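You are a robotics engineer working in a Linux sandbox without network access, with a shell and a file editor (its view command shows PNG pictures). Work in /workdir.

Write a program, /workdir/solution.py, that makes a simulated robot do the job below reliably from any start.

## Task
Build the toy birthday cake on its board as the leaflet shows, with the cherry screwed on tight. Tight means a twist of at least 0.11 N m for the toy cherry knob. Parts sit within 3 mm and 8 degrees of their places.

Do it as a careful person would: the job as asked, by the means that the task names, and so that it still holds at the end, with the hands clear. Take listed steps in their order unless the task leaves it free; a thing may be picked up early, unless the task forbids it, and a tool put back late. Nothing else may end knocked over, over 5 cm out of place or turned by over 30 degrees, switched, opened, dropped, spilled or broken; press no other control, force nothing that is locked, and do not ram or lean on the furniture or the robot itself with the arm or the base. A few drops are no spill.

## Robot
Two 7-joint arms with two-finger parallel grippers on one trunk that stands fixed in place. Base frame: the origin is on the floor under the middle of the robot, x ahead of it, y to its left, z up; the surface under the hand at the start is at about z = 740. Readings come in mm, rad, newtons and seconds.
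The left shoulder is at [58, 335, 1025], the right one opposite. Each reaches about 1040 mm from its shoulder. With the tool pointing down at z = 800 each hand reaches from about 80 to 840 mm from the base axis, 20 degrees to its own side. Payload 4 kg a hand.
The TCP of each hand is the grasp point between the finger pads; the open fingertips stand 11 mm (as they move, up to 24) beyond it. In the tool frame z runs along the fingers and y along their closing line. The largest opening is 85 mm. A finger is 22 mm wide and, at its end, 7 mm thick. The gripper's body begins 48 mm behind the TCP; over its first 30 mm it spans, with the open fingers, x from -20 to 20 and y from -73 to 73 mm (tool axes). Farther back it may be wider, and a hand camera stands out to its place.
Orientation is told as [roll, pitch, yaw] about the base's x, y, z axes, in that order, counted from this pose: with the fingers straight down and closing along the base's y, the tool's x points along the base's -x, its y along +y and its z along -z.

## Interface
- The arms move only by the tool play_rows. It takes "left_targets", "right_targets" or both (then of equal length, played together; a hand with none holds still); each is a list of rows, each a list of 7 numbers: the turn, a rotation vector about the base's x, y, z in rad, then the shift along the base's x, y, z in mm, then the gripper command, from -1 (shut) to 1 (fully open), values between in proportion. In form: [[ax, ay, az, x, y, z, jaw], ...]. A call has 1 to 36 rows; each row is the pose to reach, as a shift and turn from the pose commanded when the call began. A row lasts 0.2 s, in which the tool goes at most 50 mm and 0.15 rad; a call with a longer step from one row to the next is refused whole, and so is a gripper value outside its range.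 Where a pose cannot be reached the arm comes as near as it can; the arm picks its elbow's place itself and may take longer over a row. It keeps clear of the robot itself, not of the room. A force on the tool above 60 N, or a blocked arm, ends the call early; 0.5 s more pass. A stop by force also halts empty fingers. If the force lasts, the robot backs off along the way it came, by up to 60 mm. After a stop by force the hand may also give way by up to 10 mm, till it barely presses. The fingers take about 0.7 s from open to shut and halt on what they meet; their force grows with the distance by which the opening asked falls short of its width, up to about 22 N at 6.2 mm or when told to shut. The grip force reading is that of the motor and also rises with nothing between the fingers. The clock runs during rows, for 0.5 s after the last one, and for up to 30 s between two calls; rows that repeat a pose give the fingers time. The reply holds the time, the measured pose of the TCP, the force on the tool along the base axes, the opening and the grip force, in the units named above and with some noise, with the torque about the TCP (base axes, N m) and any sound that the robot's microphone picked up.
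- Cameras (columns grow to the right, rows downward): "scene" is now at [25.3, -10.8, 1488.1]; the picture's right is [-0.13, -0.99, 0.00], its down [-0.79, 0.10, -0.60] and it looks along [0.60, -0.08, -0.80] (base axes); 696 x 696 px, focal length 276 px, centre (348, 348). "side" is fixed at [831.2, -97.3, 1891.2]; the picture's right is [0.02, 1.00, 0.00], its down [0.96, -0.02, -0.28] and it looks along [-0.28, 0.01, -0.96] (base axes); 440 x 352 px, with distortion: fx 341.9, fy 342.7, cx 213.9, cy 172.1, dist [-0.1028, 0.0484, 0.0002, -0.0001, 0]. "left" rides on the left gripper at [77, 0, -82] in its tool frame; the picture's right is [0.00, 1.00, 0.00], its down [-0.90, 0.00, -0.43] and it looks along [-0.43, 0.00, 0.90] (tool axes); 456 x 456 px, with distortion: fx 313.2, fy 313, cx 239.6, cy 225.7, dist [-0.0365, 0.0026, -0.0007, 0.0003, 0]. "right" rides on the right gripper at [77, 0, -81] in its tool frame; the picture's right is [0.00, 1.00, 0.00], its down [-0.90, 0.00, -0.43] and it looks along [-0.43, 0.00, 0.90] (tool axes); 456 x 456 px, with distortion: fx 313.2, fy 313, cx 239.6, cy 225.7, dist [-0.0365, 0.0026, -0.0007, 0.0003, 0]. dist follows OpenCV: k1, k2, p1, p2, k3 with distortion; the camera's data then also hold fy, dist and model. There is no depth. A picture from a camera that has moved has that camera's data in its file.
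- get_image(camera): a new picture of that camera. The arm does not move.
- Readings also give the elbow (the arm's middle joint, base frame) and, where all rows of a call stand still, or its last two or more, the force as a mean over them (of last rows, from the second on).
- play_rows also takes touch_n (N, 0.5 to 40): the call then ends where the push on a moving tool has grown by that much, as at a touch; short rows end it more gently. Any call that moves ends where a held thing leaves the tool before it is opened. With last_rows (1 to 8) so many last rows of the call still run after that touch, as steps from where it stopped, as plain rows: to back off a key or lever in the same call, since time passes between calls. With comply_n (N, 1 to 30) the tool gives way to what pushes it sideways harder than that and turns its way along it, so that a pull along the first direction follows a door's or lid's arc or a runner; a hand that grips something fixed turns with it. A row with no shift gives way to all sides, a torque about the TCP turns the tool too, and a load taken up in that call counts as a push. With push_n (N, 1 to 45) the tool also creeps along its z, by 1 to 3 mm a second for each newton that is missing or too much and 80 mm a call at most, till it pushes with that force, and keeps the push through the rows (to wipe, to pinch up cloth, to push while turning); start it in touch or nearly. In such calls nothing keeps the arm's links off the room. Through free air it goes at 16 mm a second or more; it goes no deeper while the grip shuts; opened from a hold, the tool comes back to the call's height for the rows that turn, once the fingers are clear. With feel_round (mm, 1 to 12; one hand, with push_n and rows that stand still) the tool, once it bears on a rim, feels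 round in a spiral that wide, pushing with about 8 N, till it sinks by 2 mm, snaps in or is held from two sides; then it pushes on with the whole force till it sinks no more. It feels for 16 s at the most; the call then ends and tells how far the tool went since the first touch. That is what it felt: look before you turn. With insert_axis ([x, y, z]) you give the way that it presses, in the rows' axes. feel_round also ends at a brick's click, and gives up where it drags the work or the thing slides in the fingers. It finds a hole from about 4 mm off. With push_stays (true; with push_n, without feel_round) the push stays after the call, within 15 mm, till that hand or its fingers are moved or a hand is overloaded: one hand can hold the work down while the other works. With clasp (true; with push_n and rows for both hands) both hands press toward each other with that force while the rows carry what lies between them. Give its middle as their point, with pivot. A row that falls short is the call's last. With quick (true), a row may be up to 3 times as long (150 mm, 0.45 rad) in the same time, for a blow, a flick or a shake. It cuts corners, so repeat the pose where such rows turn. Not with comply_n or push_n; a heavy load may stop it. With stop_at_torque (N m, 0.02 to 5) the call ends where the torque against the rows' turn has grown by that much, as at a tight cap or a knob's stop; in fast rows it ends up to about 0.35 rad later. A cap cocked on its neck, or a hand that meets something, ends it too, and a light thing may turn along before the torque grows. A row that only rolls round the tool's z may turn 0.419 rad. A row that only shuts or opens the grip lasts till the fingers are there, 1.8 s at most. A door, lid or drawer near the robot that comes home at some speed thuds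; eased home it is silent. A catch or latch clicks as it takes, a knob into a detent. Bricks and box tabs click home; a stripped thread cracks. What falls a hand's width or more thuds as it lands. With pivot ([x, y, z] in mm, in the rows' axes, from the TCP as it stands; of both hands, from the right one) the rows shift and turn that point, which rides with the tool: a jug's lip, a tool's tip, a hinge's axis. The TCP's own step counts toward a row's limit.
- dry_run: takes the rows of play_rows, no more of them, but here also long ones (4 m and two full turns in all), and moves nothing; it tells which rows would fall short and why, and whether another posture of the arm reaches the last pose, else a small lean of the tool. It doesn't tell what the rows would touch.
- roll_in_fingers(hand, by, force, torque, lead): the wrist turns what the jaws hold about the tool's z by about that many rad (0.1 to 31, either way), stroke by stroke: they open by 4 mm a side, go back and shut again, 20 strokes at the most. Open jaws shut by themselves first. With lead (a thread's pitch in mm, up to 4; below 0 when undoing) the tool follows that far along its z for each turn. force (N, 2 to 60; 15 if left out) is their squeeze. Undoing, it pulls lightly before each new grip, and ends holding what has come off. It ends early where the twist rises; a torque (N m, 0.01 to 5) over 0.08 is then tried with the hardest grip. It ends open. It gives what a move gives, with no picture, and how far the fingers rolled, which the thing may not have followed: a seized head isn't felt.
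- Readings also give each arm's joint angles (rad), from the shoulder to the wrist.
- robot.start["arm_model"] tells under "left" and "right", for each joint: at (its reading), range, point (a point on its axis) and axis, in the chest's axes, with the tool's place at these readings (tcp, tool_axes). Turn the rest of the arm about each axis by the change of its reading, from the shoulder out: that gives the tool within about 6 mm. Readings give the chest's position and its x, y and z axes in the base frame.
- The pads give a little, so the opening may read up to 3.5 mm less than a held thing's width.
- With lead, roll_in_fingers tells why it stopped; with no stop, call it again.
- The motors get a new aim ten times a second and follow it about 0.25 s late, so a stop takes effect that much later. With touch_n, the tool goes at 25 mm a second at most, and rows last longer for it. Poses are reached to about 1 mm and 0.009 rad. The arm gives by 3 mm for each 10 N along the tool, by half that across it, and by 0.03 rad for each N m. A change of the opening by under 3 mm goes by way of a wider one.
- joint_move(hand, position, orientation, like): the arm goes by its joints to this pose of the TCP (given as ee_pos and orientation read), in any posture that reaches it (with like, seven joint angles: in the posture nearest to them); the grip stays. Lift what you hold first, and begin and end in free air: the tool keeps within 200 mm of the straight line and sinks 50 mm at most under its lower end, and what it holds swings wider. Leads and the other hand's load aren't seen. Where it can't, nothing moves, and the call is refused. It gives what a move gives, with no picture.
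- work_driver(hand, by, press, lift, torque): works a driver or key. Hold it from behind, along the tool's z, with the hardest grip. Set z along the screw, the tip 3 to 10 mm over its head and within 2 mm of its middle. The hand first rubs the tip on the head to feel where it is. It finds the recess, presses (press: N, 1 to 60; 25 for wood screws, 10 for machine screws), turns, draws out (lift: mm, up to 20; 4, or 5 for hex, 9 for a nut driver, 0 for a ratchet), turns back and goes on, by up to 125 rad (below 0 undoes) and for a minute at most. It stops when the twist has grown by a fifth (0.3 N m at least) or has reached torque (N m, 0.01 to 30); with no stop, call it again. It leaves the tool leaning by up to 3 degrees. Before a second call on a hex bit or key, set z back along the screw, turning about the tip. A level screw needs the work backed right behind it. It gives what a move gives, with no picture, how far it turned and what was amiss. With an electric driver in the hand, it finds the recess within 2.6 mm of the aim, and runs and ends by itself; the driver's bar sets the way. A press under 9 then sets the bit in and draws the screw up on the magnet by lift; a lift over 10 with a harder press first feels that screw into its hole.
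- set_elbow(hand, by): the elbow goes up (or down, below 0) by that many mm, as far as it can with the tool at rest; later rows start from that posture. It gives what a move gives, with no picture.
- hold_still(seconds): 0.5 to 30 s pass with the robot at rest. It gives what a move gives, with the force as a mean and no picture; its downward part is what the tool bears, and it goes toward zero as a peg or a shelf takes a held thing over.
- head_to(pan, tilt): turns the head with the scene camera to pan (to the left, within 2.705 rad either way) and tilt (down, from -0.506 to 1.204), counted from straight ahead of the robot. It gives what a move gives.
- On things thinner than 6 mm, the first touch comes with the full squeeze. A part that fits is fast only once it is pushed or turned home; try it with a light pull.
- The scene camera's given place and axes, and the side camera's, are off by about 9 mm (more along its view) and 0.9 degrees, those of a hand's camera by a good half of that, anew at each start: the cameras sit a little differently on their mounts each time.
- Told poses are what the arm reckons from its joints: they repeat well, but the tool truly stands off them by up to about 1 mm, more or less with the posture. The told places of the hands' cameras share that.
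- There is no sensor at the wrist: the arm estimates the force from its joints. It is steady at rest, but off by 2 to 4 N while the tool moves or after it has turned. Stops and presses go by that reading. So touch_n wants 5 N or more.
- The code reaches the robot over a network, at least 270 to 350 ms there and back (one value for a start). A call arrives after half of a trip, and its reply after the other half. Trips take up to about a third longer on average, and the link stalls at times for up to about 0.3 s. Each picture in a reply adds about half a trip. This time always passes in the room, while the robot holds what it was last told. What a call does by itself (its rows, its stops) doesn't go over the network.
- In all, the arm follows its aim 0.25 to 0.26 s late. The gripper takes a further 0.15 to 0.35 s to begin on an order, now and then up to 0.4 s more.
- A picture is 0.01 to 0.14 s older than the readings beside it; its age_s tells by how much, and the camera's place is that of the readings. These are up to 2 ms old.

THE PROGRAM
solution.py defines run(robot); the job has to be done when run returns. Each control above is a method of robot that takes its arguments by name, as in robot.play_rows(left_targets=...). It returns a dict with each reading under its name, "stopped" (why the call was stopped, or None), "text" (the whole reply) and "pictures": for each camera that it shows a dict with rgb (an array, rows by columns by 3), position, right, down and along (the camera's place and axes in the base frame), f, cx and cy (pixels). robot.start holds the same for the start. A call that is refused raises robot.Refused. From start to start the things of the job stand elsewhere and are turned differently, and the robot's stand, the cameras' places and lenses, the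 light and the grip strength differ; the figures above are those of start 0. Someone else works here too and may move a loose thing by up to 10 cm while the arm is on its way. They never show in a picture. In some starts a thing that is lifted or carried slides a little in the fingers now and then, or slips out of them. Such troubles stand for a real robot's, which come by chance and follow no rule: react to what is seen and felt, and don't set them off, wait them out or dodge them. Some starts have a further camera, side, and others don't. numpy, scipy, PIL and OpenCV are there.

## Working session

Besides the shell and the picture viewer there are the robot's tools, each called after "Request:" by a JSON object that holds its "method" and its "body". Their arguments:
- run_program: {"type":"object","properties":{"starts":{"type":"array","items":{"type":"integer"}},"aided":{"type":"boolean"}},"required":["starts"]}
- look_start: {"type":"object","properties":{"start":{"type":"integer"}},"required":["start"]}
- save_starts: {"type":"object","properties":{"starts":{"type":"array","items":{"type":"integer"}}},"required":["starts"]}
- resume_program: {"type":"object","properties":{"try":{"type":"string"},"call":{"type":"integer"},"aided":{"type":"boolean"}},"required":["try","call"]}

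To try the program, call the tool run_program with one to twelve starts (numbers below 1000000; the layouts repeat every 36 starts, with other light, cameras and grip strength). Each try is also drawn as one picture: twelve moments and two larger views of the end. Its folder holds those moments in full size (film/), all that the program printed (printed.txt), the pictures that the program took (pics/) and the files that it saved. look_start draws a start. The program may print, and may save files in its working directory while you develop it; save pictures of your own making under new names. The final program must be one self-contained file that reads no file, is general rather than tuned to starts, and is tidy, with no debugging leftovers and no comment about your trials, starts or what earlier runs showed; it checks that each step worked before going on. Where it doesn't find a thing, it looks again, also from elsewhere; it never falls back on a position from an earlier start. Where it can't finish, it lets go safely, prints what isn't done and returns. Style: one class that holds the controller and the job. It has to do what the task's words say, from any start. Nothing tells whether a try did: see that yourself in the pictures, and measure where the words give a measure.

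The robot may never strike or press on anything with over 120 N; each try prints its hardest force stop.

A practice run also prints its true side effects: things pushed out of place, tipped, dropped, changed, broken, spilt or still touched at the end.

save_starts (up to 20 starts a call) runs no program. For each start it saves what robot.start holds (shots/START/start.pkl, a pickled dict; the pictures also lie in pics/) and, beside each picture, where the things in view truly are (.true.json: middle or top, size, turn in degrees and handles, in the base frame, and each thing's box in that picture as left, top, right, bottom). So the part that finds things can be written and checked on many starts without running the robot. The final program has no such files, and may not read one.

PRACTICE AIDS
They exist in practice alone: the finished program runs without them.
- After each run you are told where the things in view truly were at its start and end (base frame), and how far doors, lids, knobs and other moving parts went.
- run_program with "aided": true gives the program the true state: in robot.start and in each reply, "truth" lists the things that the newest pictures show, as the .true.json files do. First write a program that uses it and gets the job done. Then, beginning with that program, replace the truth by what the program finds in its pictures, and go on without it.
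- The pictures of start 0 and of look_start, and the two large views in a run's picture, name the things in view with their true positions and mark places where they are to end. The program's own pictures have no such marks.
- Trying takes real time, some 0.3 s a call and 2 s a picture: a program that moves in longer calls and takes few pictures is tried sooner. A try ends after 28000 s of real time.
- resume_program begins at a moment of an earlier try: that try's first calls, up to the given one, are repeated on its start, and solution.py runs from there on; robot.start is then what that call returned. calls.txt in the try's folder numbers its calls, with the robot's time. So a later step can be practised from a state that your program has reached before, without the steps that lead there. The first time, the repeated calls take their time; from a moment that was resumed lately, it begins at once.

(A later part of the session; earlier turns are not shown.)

```bash
cd /workdir && wc -l src/*.py && cat src/d_job.py
```

```text
  352 src/a_geo.py
  545 src/b_vision.py
  129 src/c_plan.py
  799 src/d_job.py
 1825 total


# ---------------------------------------------------------------- the job

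class CakeBuilder:
    """Finds the parts and sets them into the cake one by one, checking each."""

    def __init__(self, robot):
        self.robot = robot
        self.reading = robot.start
        self.aim = {hand: self.tool(hand) for hand in SIDE}
        self.opening = dict.fromkeys(SIDE, FULL_GAP)
        self.table = 740.0
        self.fix, self.tint, self.offsets = {}, {}, {hand: [] for hand in SIDE}
        self.board = self.hold = self.working = None
        self.clutter = self.bare = np.zeros((0, 3))
        self.parts = leaflet()

    def run(self):
        try:
            self.survey()
            while self.next_part():
                self.install(self.next_part())
        except (RuntimeError, self.robot.Refused) as trouble:
            print("Stopped:", trouble)
        self.withdraw()
        missing = ", ".join(part.name for part in self.parts if not part.placed)
        print("Not done: " + missing if missing else "The cake is built and the cherry is tight.")

    def withdraw(self):
        """Sets down whatever is held and takes the hands clear."""
        try:
            if self.hold:
                self.put_aside()
            self.change_hands(None)
        except (RuntimeError, self.robot.Refused) as trouble:
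            print("Could not take the hands clear:", trouble)

    # ------------------------------------------------------------ moving

    def tool(self, hand):
        turn = Rotation.from_euler("xyz", self.reading[hand + "_orientation"]).as_rotvec()
        return pose(self.reading[hand + "_ee_pos"], turn) @ DOWNWARD

    def gap(self, hand):
        return self.reading[hand + "_finger_gap"]

    def play(self, hand, path, touching=False, **options):
        """Leads the tool through these poses. False if it was stopped or fell short."""
        jaw = float(np.clip(2 * self.opening[hand] / FULL_GAP - 1, -1, 1))
        path = [T for A, B in zip([self.aim[hand]] + path, path) for T in steps_between(A, B)]
        while path:
            start, rows = self.aim[hand], []
            while path and len(rows) < 36 and (not rows or norm(rows[-1][:3]) < 2.6):
                aim, path = path[0], path[1:]
                rows.append(np.r_[turn_between(start, aim), (aim - start)[:3, 3], jaw].tolist())
            self.reading = self.robot.play_rows(**{hand + "_targets": rows}, **options)
            self.aim[hand], tool = aim, self.tool(hand)
            dbg_move(self, hand, len(rows), options)  # dbg
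            if self.reading["stopped"] or "out of reach" in self.reading["text"]:
                self.aim[hand] = tool
                return False
        if not touching:
            # Rows count from the pose last commanded, which the readings tell only with some scatter.
            off = (tool - aim)[:3, 3]
            trust = 0.35 if norm(off) < 1.4 else 0.9
            self.aim[hand] = nudged(aim, trust * off, trust * turn_between(aim, tool))
        return True

    def move(self, hand, T, step=15, **options):
        return self.play(hand, glide(hand, self.aim[hand], T, step), **options)

    def set_jaws(self, hand, opening):
        self.opening[hand] = opening
        self.play(hand, [self.aim[hand]] * 2, touching=True)

    def swing(self, hand, T):
        """Goes to T by the joints, with the elbow up; where that is refused, by the parking place."""
        for goal in (T, PARKED[hand]):
            angles = Rotation.from_matrix((goal @ DOWNWARD)[:3, :3]).as_euler("xyz")
            with suppress(self.robot.Refused):
                self.reading = self.robot.joint_move(
                    hand=hand, position=goal[:3, 3].tolist(), orientation=angles.tolist(),
                    like=posture(hand, goal).tolist())
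                self.aim[hand] = self.tool(hand)
                break
            log("  NOTE refused")  # dbg
        if not self.move(hand, T, 30) and apart(self.aim[hand], T) > 60:
            raise RuntimeError(f"the {hand} arm finds no way")

    def aloft(self, hand, T, height):
        """T, raised to at least that height over the table."""
        return within_reach(hand, raised(T, max(self.table + height - T[2, 3], 0)))

    def room_at(self, T, gap, obstacles):
        """How far the hand, and what it holds, stay from the obstacles."""
        obstacles = near(obstacles, T[:3, 3], 250)
        room = hand_clearance(T, gap, obstacles)
        if self.hold:
            load = apply(T @ self.hold.pose, self.hold.part.kind.cloud)
            low, high = load.min(0), load.max(0)
            below = near(obstacles, (low + high) / 2, (high - low)[:2] / 2 + 20)
            room = min(room, low[2] - below[:, 2].max(initial=self.table + 70) - 5)
        return room

    def route(self, hand, T):
        """A level path, high enough to clear everything, from over the tool to over T."""
        A, obstacles, routes = self.aim[hand], self.obstacles(), []
        lowest = max(min(A[2, 3], T[2, 3]) - self.table, 100 if self.hold else 150)
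        for height in np.arange(lowest, max(lowest + 1, 340), 20):
            start, end = self.aloft(hand, A, height), self.aloft(hand, T, height)
            straight = [start] + glide(hand, start, end, 30)
            for bow in (0, min(apart(A, T) / 4, 90)):
                path = [within_reach(hand, nudged(P, (-bow * np.sin(np.pi * k / (len(straight) - 1)), 0, 0)))
                        for k, P in enumerate(straight)]
                routes.append((min(self.room_at(P, self.gap(hand), obstacles) for P in path), path))
                if routes[-1][0] > 20:
                    return path
        return max(routes, key=first)[1]

    def travel(self, hand, T, opening=None):
        """Goes up, across and down to T. The jaws take the opening at the top of the way."""
        self.change_hands(hand)
        if self.hold and apart(T, self.aim[hand]) < 20 and norm(turn_between(T, self.aim[hand])) < 0.2:
            self.play(hand, glide(hand, self.aim[hand], T, 10) + [T])
            return
        path = self.route(hand, T)
        arrived = self.play(hand, glide(hand, self.aim[hand], path[0], 25) + path)
        astray = wrap(self.reading[hand + "_joint angles"] - posture(hand, path[-1]))
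        if self.hold and not self.still_held():
            return
        if not arrived or abs(astray).max() > 0.8:
            log("  astray", arrived, astray.round(2).tolist())  # dbg
            self.move(hand, self.aloft(hand, self.aim[hand], 280), 25)
            self.swing(hand, self.aloft(hand, T, 280))
        if opening is not None:
            self.opening[hand] = opening
        self.play(hand, glide(hand, self.aim[hand], T, 20) + [T] * (1 if opening is None else 3))

    def change_hands(self, hand):
        """Lets this hand be the only one over the table."""
        if self.working not in (None, hand):
            self.travel(self.working, PARKED[self.working])
        self.working = hand

    # ------------------------------------------------------------ looking

    def picture(self, hand):
        """A view from a hand. Its camera's place tells the tool's pose better than one reading."""
        view = view_of(self.robot.get_image(camera=hand)["pictures"][hand])
        self.offsets[hand].append((inv(view.camera) @ self.tool(hand) @ MOUNT)[:3, 3])
        view.tool = view.camera @ pose(np.mean(self.offsets[hand], 0)) @ inv(MOUNT)
        view.gap = self.gap(hand)
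        dbg_view(self, hand, view)  # dbg
        return view

    def look(self, hand):
        view = paint(mount(self.picture(hand), self.fix[hand]), self.tint[hand])
        if self.hold:
            view.hand |= grown(silhouette(view, self.hold.part.kind.shape, view.tool @ self.hold.pose), 3)
        return view

    def look_from(self, hand, T):
        self.travel(hand, within_reach(hand, T), None if self.hold else FULL_GAP)
        return self.look(hand) if hand in self.tint else self.picture(hand)

    def known(self, *but):
        """(shape, pose) of the board and of the parts whose places are known."""
        things = [(PLATE[:1], self.board)]
        if self.hold:
            self.hold.part.pose = self.tool(self.hold.hand) @ self.hold.pose
        return things + [(part.kind.shape, part.pose) for part in self.parts
                         if part.pose is not None and not any(part is other for other in but)]

    def obstacles(self, but=None):
        but = self.hold.part if self.hold else but
        clouds = [apply(part.pose, part.kind.cloud) for part in self.parts
                  if part.pose is not None and part is not but]
        return np.concatenate(clouds + [self.clutter, apply(self.board, BOARD_CLOUD)])

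    def spot_board(self, pan):
        """The board's place, roughly, from the head: a wooden round with a bluish ring."""
        self.reading = self.robot.head_to(pan=pan, tilt=0.9)
        view = view_of(self.robot.get_image(camera="scene")["pictures"]["scene"])
        warmth = np.log((view.rgb[..., 0] + 8) / (view.rgb[..., 2] + 8))
        spots = lattice((280, 450, 0), 4) + (620, 0, self.table + BOARD_TOP)
        inner, ring, outer, beyond = (read(warmth, project(view, spots[:, None] + circle(radius, 0, 24)))
                                      for radius in (62, 82.5, 102, 135))
        fits = np.clip(np.minimum(inner, outer) - ring, -0.3, 0.3) + np.clip(outer - beyond, -0.3, 0.3)
        return spin(30 * DEG, spots[fits.sum(1).argmax()] - BOARD_TOP * UP)

    def settle_camera(self, hand):
        """Learns from the board how a hand's camera sits and how it renders colours."""
        for pan in (0.3, -0.3, None):
            top, away = apply(self.board, BOARD_TOP * UP), bearing(hand, self.board[:3, 3])
            views = [self.look_from(hand, viewpoint(top, distance, away + yaw * DEG, tilt * DEG))
                     for distance, yaw, tilt in ((270, -60, 15), (330, 180, -25), (270, 60, 15))]
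            found = calibrate([views[1], views[0], views[2]], self.board)
            log("calibrated", hand, found.support, found.board[:3, 3], yaw_of(found.board) / DEG, (inv(MOUNT) @ found.fix)[:3, 3], np.mean(self.offsets[hand], 0))  # dbg
            if found.support > 0.42:
                self.fix[hand], self.board, self.table = found.fix, found.board, found.board[2, 3]
                self.tint[hand] = table_tint(views, self.board)
                return [paint(view, self.tint[hand]) for view in views]
            if pan is not None:
                self.change_hands(None)
                self.board = self.spot_board(pan)
        raise RuntimeError("the board was not found")

    def scan(self, hand, shift=0):
        """Views of a hand's half of the table."""
        for x, y, yaw, tilt, distance in SCAN:
            target = np.array([x, SIDE[hand] * (y + shift) + 0.6 * self.board[1, 3], self.table])
            yield self.look_from(hand, viewpoint(target, distance, SIDE[hand] * yaw * DEG, tilt * DEG))

    def survey(self):
        for hand in SIDE:
            self.swing(hand, PARKED[hand])
        self.board = self.spot_board(0)
        views = []
        for hand in SIDE:
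            views += self.settle_camera(hand)
            views += self.scan(hand)
        self.recognise(views, lying=False)
        self.clutter, self.bare = clutter_of(
            views, self.table, self.known(), [T for shape, T in self.known() if shape is CANDLE])
        dbg_state(self)  # dbg

    def recognise(self, views, lying=True):
        """Looks in these views for all the parts whose places are not known."""
        lost = [part for part in self.parts if part.pose is None]
        for part, found in zip(lost, find_parts(views, [part.name for part in lost],
                                                self.table, self.known(), lying)):
            part.pose = found and found.pose
            log("  found", part.name, *([round(found.belief, 2), len(found.views), part.pose[:3, 3], round(lean_of(part.pose) / DEG)] if found else ["NONE"]))  # dbg

    def loose(self):
        return [part for part in self.parts if part.pose is not None and not part.placed]

    def lose(self, part):
        log("  LOST", part.name, part.pose[:3, 3])  # dbg
        part.last_seen, part.pose, part.placed = part.pose[:3, 3], None, False

    def overlook(self, spot, distance, turns):
        """Views of a spot from above, one from each side given in turns."""
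        hand, views = "left" if spot[1] > 0 else "right", []
        if self.working and (self.hold or SIDE[self.working] * spot[1] > -100):
            hand = self.working
        for turn in turns:
            ways = [viewpoint(spot, distance, bearing(hand, spot) + np.pi + turn, tilt * DEG)
                    for tilt in (0, -10, -25, -40)]
            steepest = min(ways, key=lambda T: max(apart(T, within_reach(hand, T)), 40))
            views.append(self.look_from(hand, steepest))
        return views

    def missed_in(self, views, but=None):
        """Gives up for lost the loose parts in whose places these views show the bare table."""
        missed = []
        for part in self.loose():
            if part is not but:
                found = sighting(views, part.kind, part.pose, FIXED, self.known(part), (2,))
                if found.seen > 0.7 and found.empty > 0.6:
                    self.lose(part)
                    missed.append(part)
        return missed

    def on_table(self, views, part, trust):
        """(how sure, pose or None) of a lost part, taken to rest on the table."""
        self.recognise(views)
        T, part.pose = part.pose, None
        if T is None:
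            return 0, None
        return trust * sighting(views, part.kind, T, FIXED, self.known(), (2,)).likeness, T

    def review(self, spot, part):
        """Looks afresh at what lies round a spot. Gives (how sure, pose or None) for one lost part."""
        spot = np.r_[spot[:2], self.table + 55]
        views = self.overlook(spot, 320, (-1.5, 0, 1.5))
        self.missed_in(views)
        kind, ranked = part.kind, [(DOUBTFUL, None)]
        if part is self.next_part() and not part.felt_amiss:
            home = self.home_sighting(views, part)
            ranked.append((1.3 * home.likeness, home.pose))
        if max(ranked, key=first)[0] < CERTAIN:
            ranked.append(self.on_table(views, part, 1.1))
        if max(ranked, key=first)[0] < CERTAIN:
            others = self.known(part) + [(PLATE + PEGS, self.board)]
            found = find_tumbled(views, kind, spot, self.table, others)
            if found and found.likeness > 0.45:
                props = near(self.obstacles(), middle_of(kind, found.pose), kind.radius + kind.height / 2)
                ranked.append((found.likeness * (1 if len(props) else 0.75), found.pose))
        if max(ranked, key=first)[0] < CERTAIN - 0.1:
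            # The views disagree about a part that still rolls, so the newest is asked alone.
< truncated lines 298-528 >
...de(view, outline(view, shape, turned, held=True), moves @ grip[:3, :3].T)
            fits *= 1 - 0.04 * abs(moves[:, 0]) - 0.2 * abs(pitch)
            guesses.append((fits.max(), nudged(turned, grip[:3, :3] @ moves[fits.argmax()])))
        starts = [firm.pose] + [guess for _, guess in sorted(guesses, key=first)[-3:]]
        slipped = max((fit([view], shape, start, doubts(0.5, 0.3, 3, 0, 3, 1), grip=grip)
                       for start in starts), key=support_of)
        found = slipped if slipped.support > firm.support + (0.06 if shape is SLICE else 0.15) else firm
        log("  hold", view.name, *["%.2f %s %.1f" % (f.support, (inv(grip) @ f.pose @ inv(T) @ grip)[:3, 3].round(1), turn_between(T, f.pose) @ grip[:3, 1] / DEG) for f in (firm, slipped)], "SLIPPED" * (found is slipped))  # dbg
        dbg_draw(view, "hold", hold.part, T, (shape, found.pose), (PLATE + PEGS, self.board))  # dbg
        hold.pose = inv(view.tool) @ found.pose
        if shape is CHERRY:
            # One view of a ball does not tell a slide downward from one sideways.
            return norm(middle_of(hold.part.kind, found.pose - T)) < 2.5
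        return shape is not SLICE or found.support > 0.45

    # ------------------------------------------------------------ setting a part

    def goal(self, part, board=None):
        """Where a part belongs: its seat, centred on the part that it goes onto."""
        T = (self.board if board is None else board) @ part.seat
        if part.host is not None:
            T[:2, 3] = part.host.pose[:2, 3]
        return T

    def alike(self, goal):
        """The tool poses that bring the held part to a goal, or to a pose that looks the same."""
        step = (self.hold.part.kind.step or 7.5 * DEG) if lean_of(goal) < 45 * DEG else 2 * np.pi
        return [goal @ spin(yaw) @ inv(self.hold.pose) for yaw in np.arange(0, 6.28, step)]

    def nearest(self, goal):
        return min(self.alike(goal), key=lambda T: norm(turn_between(T, self.aim[self.hold.hand])))

    def setting(self, goal, lift):
        """(cost, tool pose) of the best way to bring the held part to a goal."""
        hold, obstacles = self.hold, near(self.obstacles(), goal[:3, 3], 230)
        roll = posture(hold.hand, self.aim[hold.hand])[6]
        return min(((effort(hold.hand, T, hold.width + LET_GO, lift, obstacles)
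                     + 0.15 * abs(posture(hold.hand, T)[6] - roll)
                     + 100 * (hand_bottom(T, hold.width) < self.table + 3), T)
                    for T in self.alike(goal)), key=first)

    def let_go(self):
        hand, part = self.hold.hand, self.hold.part
        part.pose, opening, self.hold = self.tool(hand) @ self.hold.pose, self.hold.width + LET_GO, None
        self.set_jaws(hand, opening)

    def put_aside(self, goal=None):
        """Sets the held part down on the table: at the goal, or else at the best free spot."""
        hand, part = self.hold.hand, self.hold.part
        goals = [goal] if goal is not None else [
            spin(yaw * DEG, spot) @ rest
            for spot in self.free_spots(part) for yaw in range(0, 360, 45) for rest in part.kind.rests]
        ways = [(*self.setting(goal, 30), lean_of(goal)) for goal in goals]
        _, T, _ = min(ways, key=lambda way: way[0] + 10 * way[2])
        self.travel(hand, raised(T, 30))
        if not self.still_held():
            return
        if part.kind.shape is not CHERRY:
            goal = T @ self.hold.pose
            self.gauge_hold(self.look(hand))
            if hand_bottom(goal @ inv(self.hold.pose), self.hold.width) > self.table + 3:
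                T = goal @ inv(self.hold.pose)
        self.move(hand, raised(T, 20))
        if not self.move(hand, T, 4, touch_n=6):
            left = self.aim[hand][2, 3] - T[2, 3]
            self.move(hand, raised(self.aim[hand], -min(left, 2.5)), 2, touching=True)
        if self.still_held():
            self.let_go()
            if lean_of(part.pose) < 10 * DEG:
                part.pose = spin(yaw_of(part.pose), (*part.pose[:2, 3], self.table))
            elif lean_of(part.pose) < 45 * DEG:
                self.lose(part)
            self.move(hand, nudged(self.aim[hand], 50 * approach_of(T)))

    def line_up(self, part):
        """Brings the held part over its place and looks. The tool pose that seats it, or None."""
        hand, lift = self.hold.hand, part.kind.entry + 18
        for attempt in range(4):
            cost, T = self.setting(self.goal(part), lift)
            log("  setting %.1f" % cost)  # dbg
            if cost > 45:
                break
            self.travel(hand, raised(T, lift))
            if not self.still_held():
                return None
            view = self.look(hand)
            if not self.gauge_hold(view):
                break
            if part.kind.shape is SLICE and upside_down([view], part.kind, view.tool @ self.hold.pose):
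                log("  NOTE upside down")  # dbg
                self.hold.pose = self.hold.pose @ TURNED_OVER
                break
            board = self.board_in(view)
            if board is None and attempt == 0:
                self.refind_board()
                if not self.still_held():
                    return None
                continue
            if part.host is not None:
                self.refit(part.host, view)
            T = self.nearest(self.goal(part, board))
            if apart(T, view.tool) < 6 and norm(turn_between(T, view.tool)) < 6 * DEG:
                return T
        self.put_aside()
        return None

    def refit(self, part, view):
        """Updates the pose of a part in the cake, within the play that it has there."""
        found = fit([view], part.kind.shape, part.pose, doubts(0.4, 0.4, 0, 0, 0, 1.5),
                    self.known(part), (4, 3, 2, 2))
        log("  host sup %.2f seen %.2f" % (found.support, found.seen), (found.pose - self.board @ part.seat)[:3, 3])  # dbg
        if found.support > 0.35 and apart(found.pose, self.board @ part.seat) < 2.5:
            part.pose = found.pose

    def insert(self, part):
        """Lowers the held part into its place. True once it is let go there."""
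        for _ in range(3 if part.kind.entry == PIN else 2):
            T = self.line_up(part)
            if T is not None and self.feel_in(raised(T, THREAD) if part.kind.shape is CHERRY else T):
                self.let_go()
                return True
            if self.still_held():
                self.refind_board()
            if not self.still_held():
                return False
        self.put_aside()
        if part.pose is not None:
            self.lose(part)
        return False

    def lower(self, hand, T, step, harder):
        """Goes down toward T till the tool touches, and gives the height left.

        If that lies within the range harder, it first tries once more with more force.
        """
        for force in (7, 12):
            arrived = self.move(hand, T, step, touch_n=force, touching=True)
            left = self.tool(hand)[2, 3] - T[2, 3]
            if arrived or not harder[0] < left < harder[1] or (self.hold and not self.still_held()):
                break
        return left

    def lead_in(self, T):
        """Lowers a slice between its neighbours, a little outward where the gap is wider, to over its peg.

        Gives the height left.
        """
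        hand, wide = self.hold.hand, nudged(T, 4 * self.goal(self.hold.part)[:3, 0])
        self.move(hand, raised(wide, TIER + 4), 8)
        return PEG + 2 + self.lower(hand, raised(wide, PEG + 2), 3, (0, 0))

    def feel_in(self, T):
        """Lowers the tool to T. Where the held part snags, tries round the spot where it got deepest."""
        hand, entry = self.hold.hand, self.hold.part.kind.entry
        # A part on a pin tips in the fingers when it is pressed on the mouth of its hole.
        pinned = entry == PIN
        axes = np.array([unit(np.cross(T[:3, 1], UP)), T[:3, 1]])
        left = self.lead_in(T) if self.hold.part.kind is KINDS["pink slice"] else entry
        centre, deepest, tried = np.array([0.5 * pinned, 0]), np.inf, []
        while len(tried) < (7 if pinned else 11):
            offsets = [at for at in centre + FEELING if all(norm(at - other) > 0.6 for other in tried)]
            if not offsets:
                break
            tried.append(offsets[0])
            goal = nudged(T, offsets[0] @ axes)
            start = raised(goal, 4 + (left if norm(offsets[0] - centre) < 2 else max(left, entry)))
            free = raised(self.aim[hand], max(start[2, 3] - self.aim[hand][2, 3], 0))
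            self.play(hand, glide(hand, self.aim[hand], free, 8) + glide(hand, free, start, 8))
            left = 1 + self.lower(hand, raised(goal, 1), 2 if pinned else 3, (0, 8 if pinned else np.inf))
            log("  left %.1f" % left, "SNAG" * int(left >= 4), offsets[0])  # dbg
            if not self.still_held():
                return False
            if left < (7 if pinned else 4):
                self.move(hand, raised(goal, max(left - 3.5, -1)), 2, touching=True)
                return True
            if left < deepest - (2.5 if pinned else 0.8):
                centre, deepest = offsets[0], left
        self.move(hand, raised(self.aim[hand], max(entry + 12 - left, 5)), 8)
        return False

    def at_home(self, part):
        off, loose = inv(self.goal(part)) @ part.pose, THREAD * (part.kind.shape is CHERRY)
        return (norm(off[:2, 3]) < 3 and -3 < off[2, 3] < 3 + loose and lean_of(off) < 6 * DEG
                and abs(wrap(yaw_of(off), part.kind.step or DEG)) < 7 * DEG)

    def home_sighting(self, views, part):
        """How well the views show a part in its place; the cherry may be anywhere on its thread."""
        heights = np.linspace(0, THREAD, 4) if part.kind.shape is CHERRY else [0]
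        return max((sighting(views, part.kind, raised(self.goal(part), z), doubts(0.7, 0.7, 0.1, 0, 0, 2),
                             self.known(part)) for z in heights), key=support_of)

    def check_seat(self, part, hand):
        """Looks at a part that was let go, and gives it up for lost unless it plainly sits in its place."""
        self.move(hand, self.hover(hand, self.aim[hand]))
        self.set_jaws(hand, FULL_GAP)
        view, goal = self.look(hand), self.goal(part)
        home = self.home_sighting([view], part)
        free = max((sighting([view], part.kind, raised(goal, z), doubts(2, 2, 4, 4, 4, 4), self.known(part))
                    for z in (0, 6, 12)), key=support_of)
        log("  seated", view.name, *["sup %.2f bel %.2f seen %.2f %s lean %.1f |" % (f.support, f.likeness, f.seen, (f.pose - goal)[:3, 3].round(1), lean_of(f.pose) / DEG) for f in (home, free)])  # dbg
        dbg_draw(view, "seated", part, goal, (part.kind.shape, home.pose))  # dbg
        part.pose = home.pose
        least = 0.4 if part.kind.shape is BERRY else max(SURE, 0.62 * free.support)
        if home.likeness < least or not self.at_home(part):
            self.lose(part)

    # ------------------------------------------------------------ making a part fast

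    def make_fast(self, part):
        """The last touch to a part that was seen in its place. False if it does not feel right."""
        if part.kind.shape is CHERRY:
            return self.screw(part)
        return part.kind.shape is not BERRY or self.press(part)

    def press(self, berry):
        """Presses a berry home with the shut fingers, and feels by its height that it has not fallen."""
        tip = apply(self.goal(berry), berry.kind.height * UP)
        obstacles, ways = near(self.obstacles(berry), tip, 230), []
        for hand, yaw, tilt in product(SIDE, np.arange(0, 360, 15) * DEG, (0, -15 * DEG)):
            T = tool_pose(tip, yaw, tilt) @ pose(-fingertip(0) * UP)
            roll = posture(hand, T)[6] - posture(hand, self.aim[hand])[6]
            cost = effort(hand, T, 0, 30, obstacles) + 0.15 * abs(roll) + (hand != self.working)
            ways.append((cost, hand, T))
        _, hand, T = min(ways, key=first)
        self.travel(hand, raised(T, 20), 0)
        height = self.lower(hand, raised(T, -5), 2, (7, np.inf)) - 5
        log("  pressed %.1f" % height, "NOTE" * int(abs(height) > 1.5))  # dbg
        self.move(hand, raised(T, 20))
        berry.felt_amiss = not -3.5 < height < 2
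        return not berry.felt_amiss

    def screw(self, cherry):
        """Rolls the cherry down the stud. True once it is down and has stopped a hard twist three times."""
        width, goal = cherry.kind.grips[0].width, self.goal(cherry)
        place = apply(goal, (4.5 + fingertip(width)) * UP)
        over = {hand: tool_pose(place, bearing(hand, place) + np.pi) for hand in SIDE}
        hand = min(SIDE, key=lambda hand: strain(hand, over[hand]) + (hand != self.working))
        self.travel(hand, raised(over[hand], 45), width + ROUND_PART)
        turns, stops = 0.0, 0
        for _ in range(20):
            if not self.move(hand, over[hand], 10):
                return False
            if stops == 3:
                return self.ease_back(cherry, hand, turns)
            self.reading = self.robot.roll_in_fingers(hand=hand, by=2 * np.pi, lead=PITCH,
                                                      torque=TIGHT * (2.5 if turns < 8 else 1.6))
            rolled, why = self.reading["fingers rolled"], str(self.reading["stopped"])
            turns += rolled / (2 * np.pi)
            stops = (stops * (rolled < 1) + 1) * ("twist" in why)
            self.aim[hand] = self.tool(hand)
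            log("  rolled", self.reading["clock"], rolled, self.reading["strokes"], why, (self.aim[hand] - over[hand])[:3, 3])  # dbg
            dbg_move(self, hand, 0, {})  # dbg
            wrist = self.reading[hand + "_joint angles"][6]
            if abs(wrist) > 1.5:
                self.play(hand, [nudged(self.aim[hand], turn=SIDE[hand] * wrist / 2 * UP)])
            if "nothing" in why:
                break
        self.set_jaws(hand, width + ROUND_PART)
        return False

    def ease_back(self, cherry, hand, turns):
        """Turns cherry and core back from the end of the core's play. True if the cherry is fully down."""
        width, goal = cherry.kind.grips[0].width, self.goal(cherry)
        self.set_jaws(hand, width - SQUEEZE)
        self.move(hand, nudged(self.aim[hand], turn=4.5 * DEG * UP), touching=True)
        self.set_jaws(hand, width + ROUND_PART)
        view = self.look(hand)
        found = max((fit([view], CHERRY, raised(goal, z), doubts(0.4, 0.4, 3, 0, 0, 0), grip=goal)
                     for z in (0, 3, THREAD)), key=support_of)
        log("  cherry", view.name, "sup %.2f" % found.support, (found.pose - goal)[:3, 3])  # dbg
        dbg_draw(view, "cherry", cherry, goal, (CHERRY, found.pose))  # dbg
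        cherry.pose = goal
        return min(found.pose[2, 3] - goal[2, 3], THREAD + 2 - PITCH * turns) < 3


def run(robot):
    CakeBuilder(robot).run()
```

```bash
cd /workdir && sed -n 296,322p runs/030_start108/log.txt | cut -c1-330; echo ...; sed -n 350,366p runs/030_start108/log.txt | cut -c1-260; echo ...; sed -n 400,470p runs/030_start108/log.txt | cut -c1-240
```

```text
===== core 469.1
      state 8 wall 594 cpu 32 MB 293
  plan 0.0 (direct 0.0) ('right', 0) 0 [ 659.1 -561.7  740.3] pick 0.0 
      . 475.7 r 24 [ 661.2 -385.   890.3] e [-0.1  0.8 -1. ] F [-1.9  0.4 -1.9] Tz 0.04 gap 84.7 f 0.1
      . 478.9 r 12 [ 659.1 -561.7  890.3] e [ 0.1 -0.  -0.3] F [-0.1  1.6 -0.6] Tz 0.06 gap 84.7 f 0.2
      . 480.5 r 4 [ 659.1 -561.7  876.7] e [ 0.   0.5 -0.1] F [-1.   0.5 -0.6] Tz -0.02 gap 84.7 f 0.1
      pic p41 right 84.7 [0.09, -0.08, 0.02]
  confirm p41 sup 0.81 bel 0.80 seen 1.00 [ 0.   0.3 -0. ]
      . 483.3 r 2 [ 659.1 -561.4  876.7] e [ 0.   0.1 -0.1] F [-1.   0.1 -0.5] Tz 0.0 gap 28.1 f 0.0
      . 486.2 r 10 [ 659.1 -561.4  826.7] e [-0.7 -0.1 -1.1] F [-0.2  1.3  0.1] Tz -0.03 gap 28.1 f 0.1 8
      . 487.9 r 2 [ 658.8 -561.4  826.3] e [ 0.2 -0.1 -0.1] F [-0.3  2.  -0.1] Tz -0.04 gap 13.9 f 38.1
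      . 490.2 r 7 [ 659.1 -561.4  876.7] e [ 0.2  1.1 -0.1] F [ 0.8  0.1 -0.1] Tz -0.06 gap 7.7 f 37.2
  setting 0.0
      . 495.5 r 22 [620.5 -49.9 936.7] e [ 0.6 -0.8 -0.5] F [2.2 0.3 0.7] Tz -0.09 gap 7.7 f 37.9
      . 496.9 r 3 [620.5 -49.9 910.1] e [ 1.5 -0.7 16.5] F [-1.9 -4.  23.8] Tz -0.03 gap 7.7 f 37.6
      pic p42 right 7.7 [-0.02, 0.57, 0.05]
  hold p42 0.31 [0.1 0.1 0. ] 0.0 0.40 [  0.2  -0.  -17.5] 15.0 
  board p42 sup 0.76 seen 0.82 [ 0.2 -0.3 -0.5] sup 0.76 seen 0.82 [ 0.2 -0.3 -0.5]
      . 499.8 r 5 [620.6 -50.2 895.7] e [ 0.8  0.8 27.1] F [-7.2 -6.8 55. ] Tz 0.02 gap 7.7 f 37.8
      . 501.0 r 22 [620.6 -50.2 856.7] e [ 1.8  1.1 66.8] F [-1.9  0.6  3.8] Tz -0.02 gap 7.7 f 38.2 7 >> stopped in row 3 (right hand): the force on the tool passed its limit at 65 N (the readings are from
      . 504.1 r 23 [620.6 -50.2 856.7] e [ 2.8  1.7 67. ] F [-0.1 -1.3  1.6] Tz 0.0 gap 7.7 f 37.5 12 >> stopped in row 5 (right hand): the force on the tool changed by as much as was asked; the commanded 
  left 68.0 SNAG [0. 0.]
      . 506.7 r 2 [621.7 -50.9 927.7] e [-0.5 -1.4 -0.5] F [ 2.6 -0.4  0.3] Tz -0.02 gap 7.7 f 37.0
      . 510.5 r 24 [621.7 -50.9 856.7] e [-0.   0.2 31.6] F [-2.7  1.8  1.4] Tz -0.01 gap 7.7 f 37.9 7 >> stopped in row 15 (right hand): the force on the tool changed by as much as was asked; the commanded
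      . 513.7 r 11 [621.7 -50.9 856.7] e [-0.2  0.3 31.6] F [0.8 0.6 0.1] Tz 0.02 gap 7.7 f 38.1 12 >> stopped in row 5 (right hand): the force on the tool changed by as much as was asked; the commanded 
  left 32.6 SNAG [1.3 0. ]
      . 516.2 r 2 [622.8 -51.5 892.3] e [-0.2 -0.1  0.1] F [ 0.1  0.6 -1.3] Tz 0.02 gap 7.7 f 38.2
...
      . 569.8 r 2 [618.5 -49.3 903.7] e [-0.8  0.1 -0.5] F [-0.6  1.8 -2.1] Tz 0.03 gap 7.7 f 37.6
      . 575.2 r 23 [676.3 -83.4 973.8] e [ 0.1 -0.3  0.5] F [-1.8 -0.5 -4.5] Tz 0.19 gap 7.7 f 38.0
      . 576.8 r 4 [687.4 -89.9 983.4] e [-0.4 -0.5 -0.6] F [-4.3 -2.1 -2.4] Tz 0.08 gap 7.7 f 37.4
      . 578.8 r 2 [687.4 -89.9 983.4] e [-0.7  0.   1. ] F [-4.6 -2.  -3.4] Tz 0.11 gap 7.7 f 37.7
      pic p43 right 7.7 [0.12, -0.05, -0.36]
      . 583.9 r 18 [628.8  27.3 983.4] e [-0.1  1.4  0.8] F [-3.8 -1.5 -3.5] Tz -0.01 gap 7.7 f 38.2
      . 585.1 r 2 [628.8  27.3 983.4] e [-0.  -0.9 -0.5] F [-3.  -0.9 -4. ] Tz 0.0 gap 7.7 f 37.8
      pic p44 right 7.7 [0.24, 0.38, 0.07]
  NOTE board 0.73 [620.5 -50.1 740.3] 29.8 0.72 [620.5 -50.1 740.3] 29.4
  setting 0.0
      . 590.8 r 6 [620.5 -50.1 930.2] e [-0.6 -0.4  0.4] F [-2.2 -0.1 -1.5] Tz -0.13 gap 7.7 f 38.0
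      . 592.2 r 3 [620.5 -50.1 910.2] e [ 0.6 -0.2 -0.6] F [-3.3 -0.1 -3.6] Tz 0.04 gap 7.7 f 37.3
      pic p45 right 7.7 [0.32, 0.1, -0.12]
  hold p45 0.30 [ 0.7 -0.1 -0. ] -0.2 0.43 [  0.9  -0.3 -15.2] 15.0 
  board p45 sup 0.71 seen 0.82 [ 0.1 -0.3 -0.2] sup 0.71 seen 0.82 [ 0.1 -0.3 -0.2]
      . 594.6 r 3 [620.7 -49.7 896. ] e [ 0.6 -0.6 -0.1] F [-1.8 -0.2 -2.5] Tz 0.18 gap 7.7 f 37.8
      . 596.7 r 13 [620.7 -49.7 857. ] e [ 0.2 -0.4 31.4] F [-0.4  1.8 -1.5] Tz -0.16 gap 7.7 f 38.4 7 >> stopped in row 6 (right hand): the force on the tool changed by as much as was asked; the commanded 
...
  left 32.5 SNAG [-4.4  0. ]
      . 662.6 r 2 [621. -47. 904.] e [0.3 0.5 0.8] F [-0.1 -1.5 -2.7] Tz -0.08 gap 7.7 f 38.1
      . 667.3 r 19 [687.4 -90.  983.5] e [-0.5  0.3 -0.5] F [-1.   0.1 -3.2] Tz -0.14 gap 7.7 f 38.0
      . 668.5 r 2 [687.4 -90.  983.5] e [0.4 0.4 0. ] F [-1.3  0.4 -3.6] Tz -0.14 gap 7.7 f 37.9
      pic p46 right 7.7 [-0.0, -0.29, -0.11]
      . 673.5 r 18 [628.9  27.2 983.5] e [-0.3  0.5 -0.7] F [ 0.4  0.  -4.1] Tz 0.03 gap 7.7 f 37.9
      . 674.8 r 2 [628.9  27.2 983.5] e [-0.2  0.3 -0.3] F [ 0.5 -0.4 -3.3] Tz -0.02 gap 7.7 f 37.7
      pic p47 right 7.7 [0.13, -0.36, -0.14]
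  NOTE board 0.72 [620.6 -50.4 740.3] 29.4 0.71 [620.6 -50.4 740.4] 29.2
      . 681.3 r 11 [380.  120.7 936.2] e [-0.1 -0.2  0.4] F [ 0.7  0.8 -1.5] Tz -0.1 gap 7.7 f 38.5
      . 683.3 r 6 [380.  120.7 856.2] e [0.2 0.  2.2] F [0.7 0.  0.4] Tz -0.22 gap 7.7 f 38.0
      pic p48 right 7.7 [0.11, 0.03, 0.18]
  hold p48 0.28 [ 0.1 -0.1 -0. ] -0.2 0.36 [  1.   -0.4 -15.9] 14.8 
      . 685.0 r 1 [380.  120.7 846.2] e [ 1.3  0.7 12. ] F [-2.1 -6.  20.6] Tz -0.09 gap 7.7 f 37.8
      . 686.3 r 8 [380.  120.7 826.2] e [ 1.1  0.7 32.1] F [-0.6 -0.5  0.5] Tz 0.01 gap 7.7 f 37.5 6 >> stopped in row 3 (right hand): the force on the tool changed by as much as was asked; the commanded 
      . 687.6 r 2 [381.1 121.4 855.8] e [-1.1  0.6  2.4] F [-0.7 -0.1  3.6] Tz -0.04 gap 7.7 f 37.4
      . 689.7 r 2 [381.1 121.4 855.8] e [-1.1  0.5  2.3] F [ 1.3 -0.4  0.4] Tz -0.03 gap 23.3 f 0.0
      . 691.3 r 4 [381.2 121.4 905.8] e [-0.8 -0.6 -0.1] F [1.3 0.7 1.8] Tz -0.18 gap 23.3 f 0.0
  LOST core [379.5 121.3 740.3]
      . 696.7 r 22 [ 330. -450. 1050.] e [-1.  -0.3  0.1] F [-0.7 -0.5  0. ] Tz 0.14 gap 23.3 f 0.0
      . 697.9 r 2 [ 330. -450. 1050.] e [ 0.  -0.1  0.1] F [-1.7  0.1  0.1] Tz 0.07 gap 23.3 f 0.0
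      . 702.3 l 18 [ 350.    68.3 1002.3] e [-0.5 -0.9 -0.5] F [-0.1 -2.8  0.2] Tz 0.13 gap 58.8 f 0.0
      . 703.9 l 4 [ 350.    68.3 1002.3] e [ 0.4 -0.6 -0.5] F [-0.8 -2.2 -0.1] Tz 0.09 gap 84.7 f 0.1
      pic p49 left 84.7 [-0.1, -0.85, 0.04]
      . 708.1 l 14 [ 430.3   88.2 1002.3] e [-0.1  0.1 -0.3] F [ 0.4 -1.8 -1.3] Tz 0.18 gap 84.7 f 0.0
      . 709.8 l 4 [ 430.3   88.2 1002.3] e [-0.2  0.2 -0.2] F [ 0.2 -0.6 -0.2] Tz 0.31 gap 84.7 f 0.0
      pic p50 left 84.7 [0.32, -0.09, 0.08]
      . 714.0 l 14 [ 416.2  169.7 1002.3] e [0.3 0.3 0.1] F [ 0.8 -1.2 -1.6] Tz 0.23 gap 84.7 f 0.0
      . 715.6 l 4 [ 416.2  169.7 1002.3] e [0.5 0.1 0.1] F [-0.4 -0.8 -2.6] Tz 0.15 gap 84.7 f 0.1
      pic p51 left 84.7 [0.15, 0.41, 0.32]
  found core 0.74 3 [379.4 119.4 740.3] 0
  NOTE review p49 0.00 [620.6 -50.4 770.3] lean 0 | 0.81 [379.4 119.4 740.3] lean 0 | 0
  plan 0.1 (direct 0.1) ('right', 0) 0 [379.4 119.4 740.3] pick 0.0 
      . 720.5 l 12 [ 330.  450. 1050.] e [-0.5  0.5 -0.2] F [ 0.6 -0.5 -2.1] Tz 0.09 gap 84.7 f 0.1
  astray True [0.83, -0.04, 0.81, 0.02, 0.04, 0.0, -0.03]
      . 721.6 l 1 [ 329.8  450.2 1049.9] e [-0.  -0.1 -0. ] F [-0.4  0.3 -2.1] Tz 0.13 gap 84.7 f 0.1
      . 726.1 l 1 [ 330.  450. 1050.] e [-0.1 -0.1 -0.8] F [ 1.9  0.  -2.9] Tz 0.41 gap 84.7 f 0.2
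      . 727.3 l 2 [ 330.  450. 1050.] e [ 0.3 -0.3  0.4] F [ 0.4  1.  -1.2] Tz 0.27 gap 84.7 f 0.0
      . 732.8 r 23 [379.4 119.4 890.3] e [-0.2  0.7 -1.3] F [1.3 1.  0.2] Tz -0.03 gap 23.3 f 0.2
      . 734.5 r 4 [379.4 119.4 876.7] e [ 0.1 -0.8  0.6] F [0.7 0.7 1.6] Tz -0.04 gap 85.2 f 0.1
      pic p52 right 85.2 [-0.03, 0.23, 0.27]
  confirm p52 sup 0.87 bel 0.87 seen 1.00 [-0.   0.4  0. ]
      . 737.0 r 2 [379.3 119.8 876.7] e [ 0.1 -0.3  0.5] F [1.  0.8 1. ] Tz -0.07 gap 28.1 f 0.1
      . 740.0 r 11 [379.3 119.8 826.7] e [-0.5 -0.3  0.1] F [-0.3  1.9  0.5] Tz 0.07 gap 28.1 f 0.1 8
      . 741.7 r 2 [379.1 119.7 826.7] e [-0.3 -0.2  0.5] F [0.7 1.5 0.1] Tz 0.08 gap 13.9 f 38.1
      . 743.7 r 6 [379.3 119.8 876.7] e [-0.   0.   0.5] F [-0.8  0.5  0.5] Tz -0.2 gap 13.9 f 38.1
  setting 0.1
      . 747.4 r 14 [620.3 -50.1 936.9] e [ 0.4 -0.8  0.5] F [ 1.1  0.7 -2. ] Tz 0.02 gap 13.9 f 38.0
      . 748.8 r 3 [620.3 -50.1 911.2] e [ 0.3  0.3 -0. ] F [0.5 1.1 1. ] Tz 0.0 gap 13.9 f 37.5
      pic p53 right 13.9 [0.37, 0.12, 0.01]
  hold p53 0.75 [ 0.2 -0.1 -0.1] -0.2 0.77 [ 0.8 -0.1 -0.9] -0.0 
  board p53 sup 0.67 seen 0.81 [ 0.2 -0.1 -0.3] sup 0.67 seen 0.81 [ 0.2 -0.1 -0.3]
      . 751.2 r 3 [620.5 -50.  897. ] e [-0.2  0.1 -0.1] F [-0.9  0.  -0.5] Tz -0.13 gap 13.9 f 38.1
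      . 754.7 r 13 [620.5 -50.  858. ] e [-0.1 -0.2 -0.1] F [ 1.4  1.3 -1. ] Tz 0.16 gap 13.9 f 37.9 7
  left 0.9  [0. 0.]
      . 755.9 r 2 [620.5 -50.  856. ] e [0.1 0.1 1.4] F [1.2 0.5 1.9] Tz 0.08 gap 13.9 f 38.5
      . 757.5 r 2 [620.5 -50.  856. ] e [-0.   0.1  0.2] F [1.5 1.3 0.4] Tz 0.19 gap 22.8 f 0.0
      . 759.1 r 4 [620.6 -49.9 906. ] e [-0.2  0.4  0.4] F [ 2.  -0.4 -1.3] Tz 0.23 gap 22.8 f 0.1
      . 761.4 r 2 [620.5 -49.8 906.2] e [ 0.2 -0.2 -0.1] F [ 2.8 -0.6 -1.8] Tz 0.15 gap 85.2 f 0.0
      pic p54 right 85.2 [0.02, 0.04, 0.04]
  seated p54 sup 0.91 bel 0.91 seen 0.79 [-0.2  0.2  0. ] lean 0.0 | sup 0.91 bel 0.91 seen 0.79 [-0.2 -0.   0.5] lean 0.4 |
===== sponge disc 761.4
      state 9 wall 1141 cpu 44 MB 293
  plan 1.1 (direct 1.1) ('right', 0) -22 [ 613.  -383.8  740.3] pick 0.4 
      . 766.4 r 14 [ 612.1 -387.1  890.3] e [ 0.   0.5 -0.2] F [ 1.  -0.5 -1.9] Tz 0.31 gap 85.2 f 0.1
      . 768.6 r 7 [ 612.1 -387.1  814.6] e [ 0.1 -0.1 -0.3] F [-0.6  0.3  0.4] Tz 0.15 gap 85.2 f 0.0
      pic p55 right 85.2 [0.51, 0.22, -0.1]
  confirm p55 sup 0.89 bel 0.88 seen 1.00 [ 0.3  1.  -0. ]
      . 770.9 r 2 [ 612.4 -386.1  814.6] e [-0.2  0.1 -0.3] F [-1.4 -0.8 -0.8] Tz 0.13 gap 70.3 f 0.0
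      . 773.6 r 10 [ 612.4 -386.1  764.6] e [ 0.3 -0.2  0.4] F [2.9 0.2 2. ] Tz 0.02 gap 70.3 f 0.0 8
      . 775.5 r 2 [ 612.5 -386.2  764.8] e [ 0.3 -0.1  0.1] F [2.6 0.7 2.3] Tz 0.01 gap 55.7 f 37.9
```

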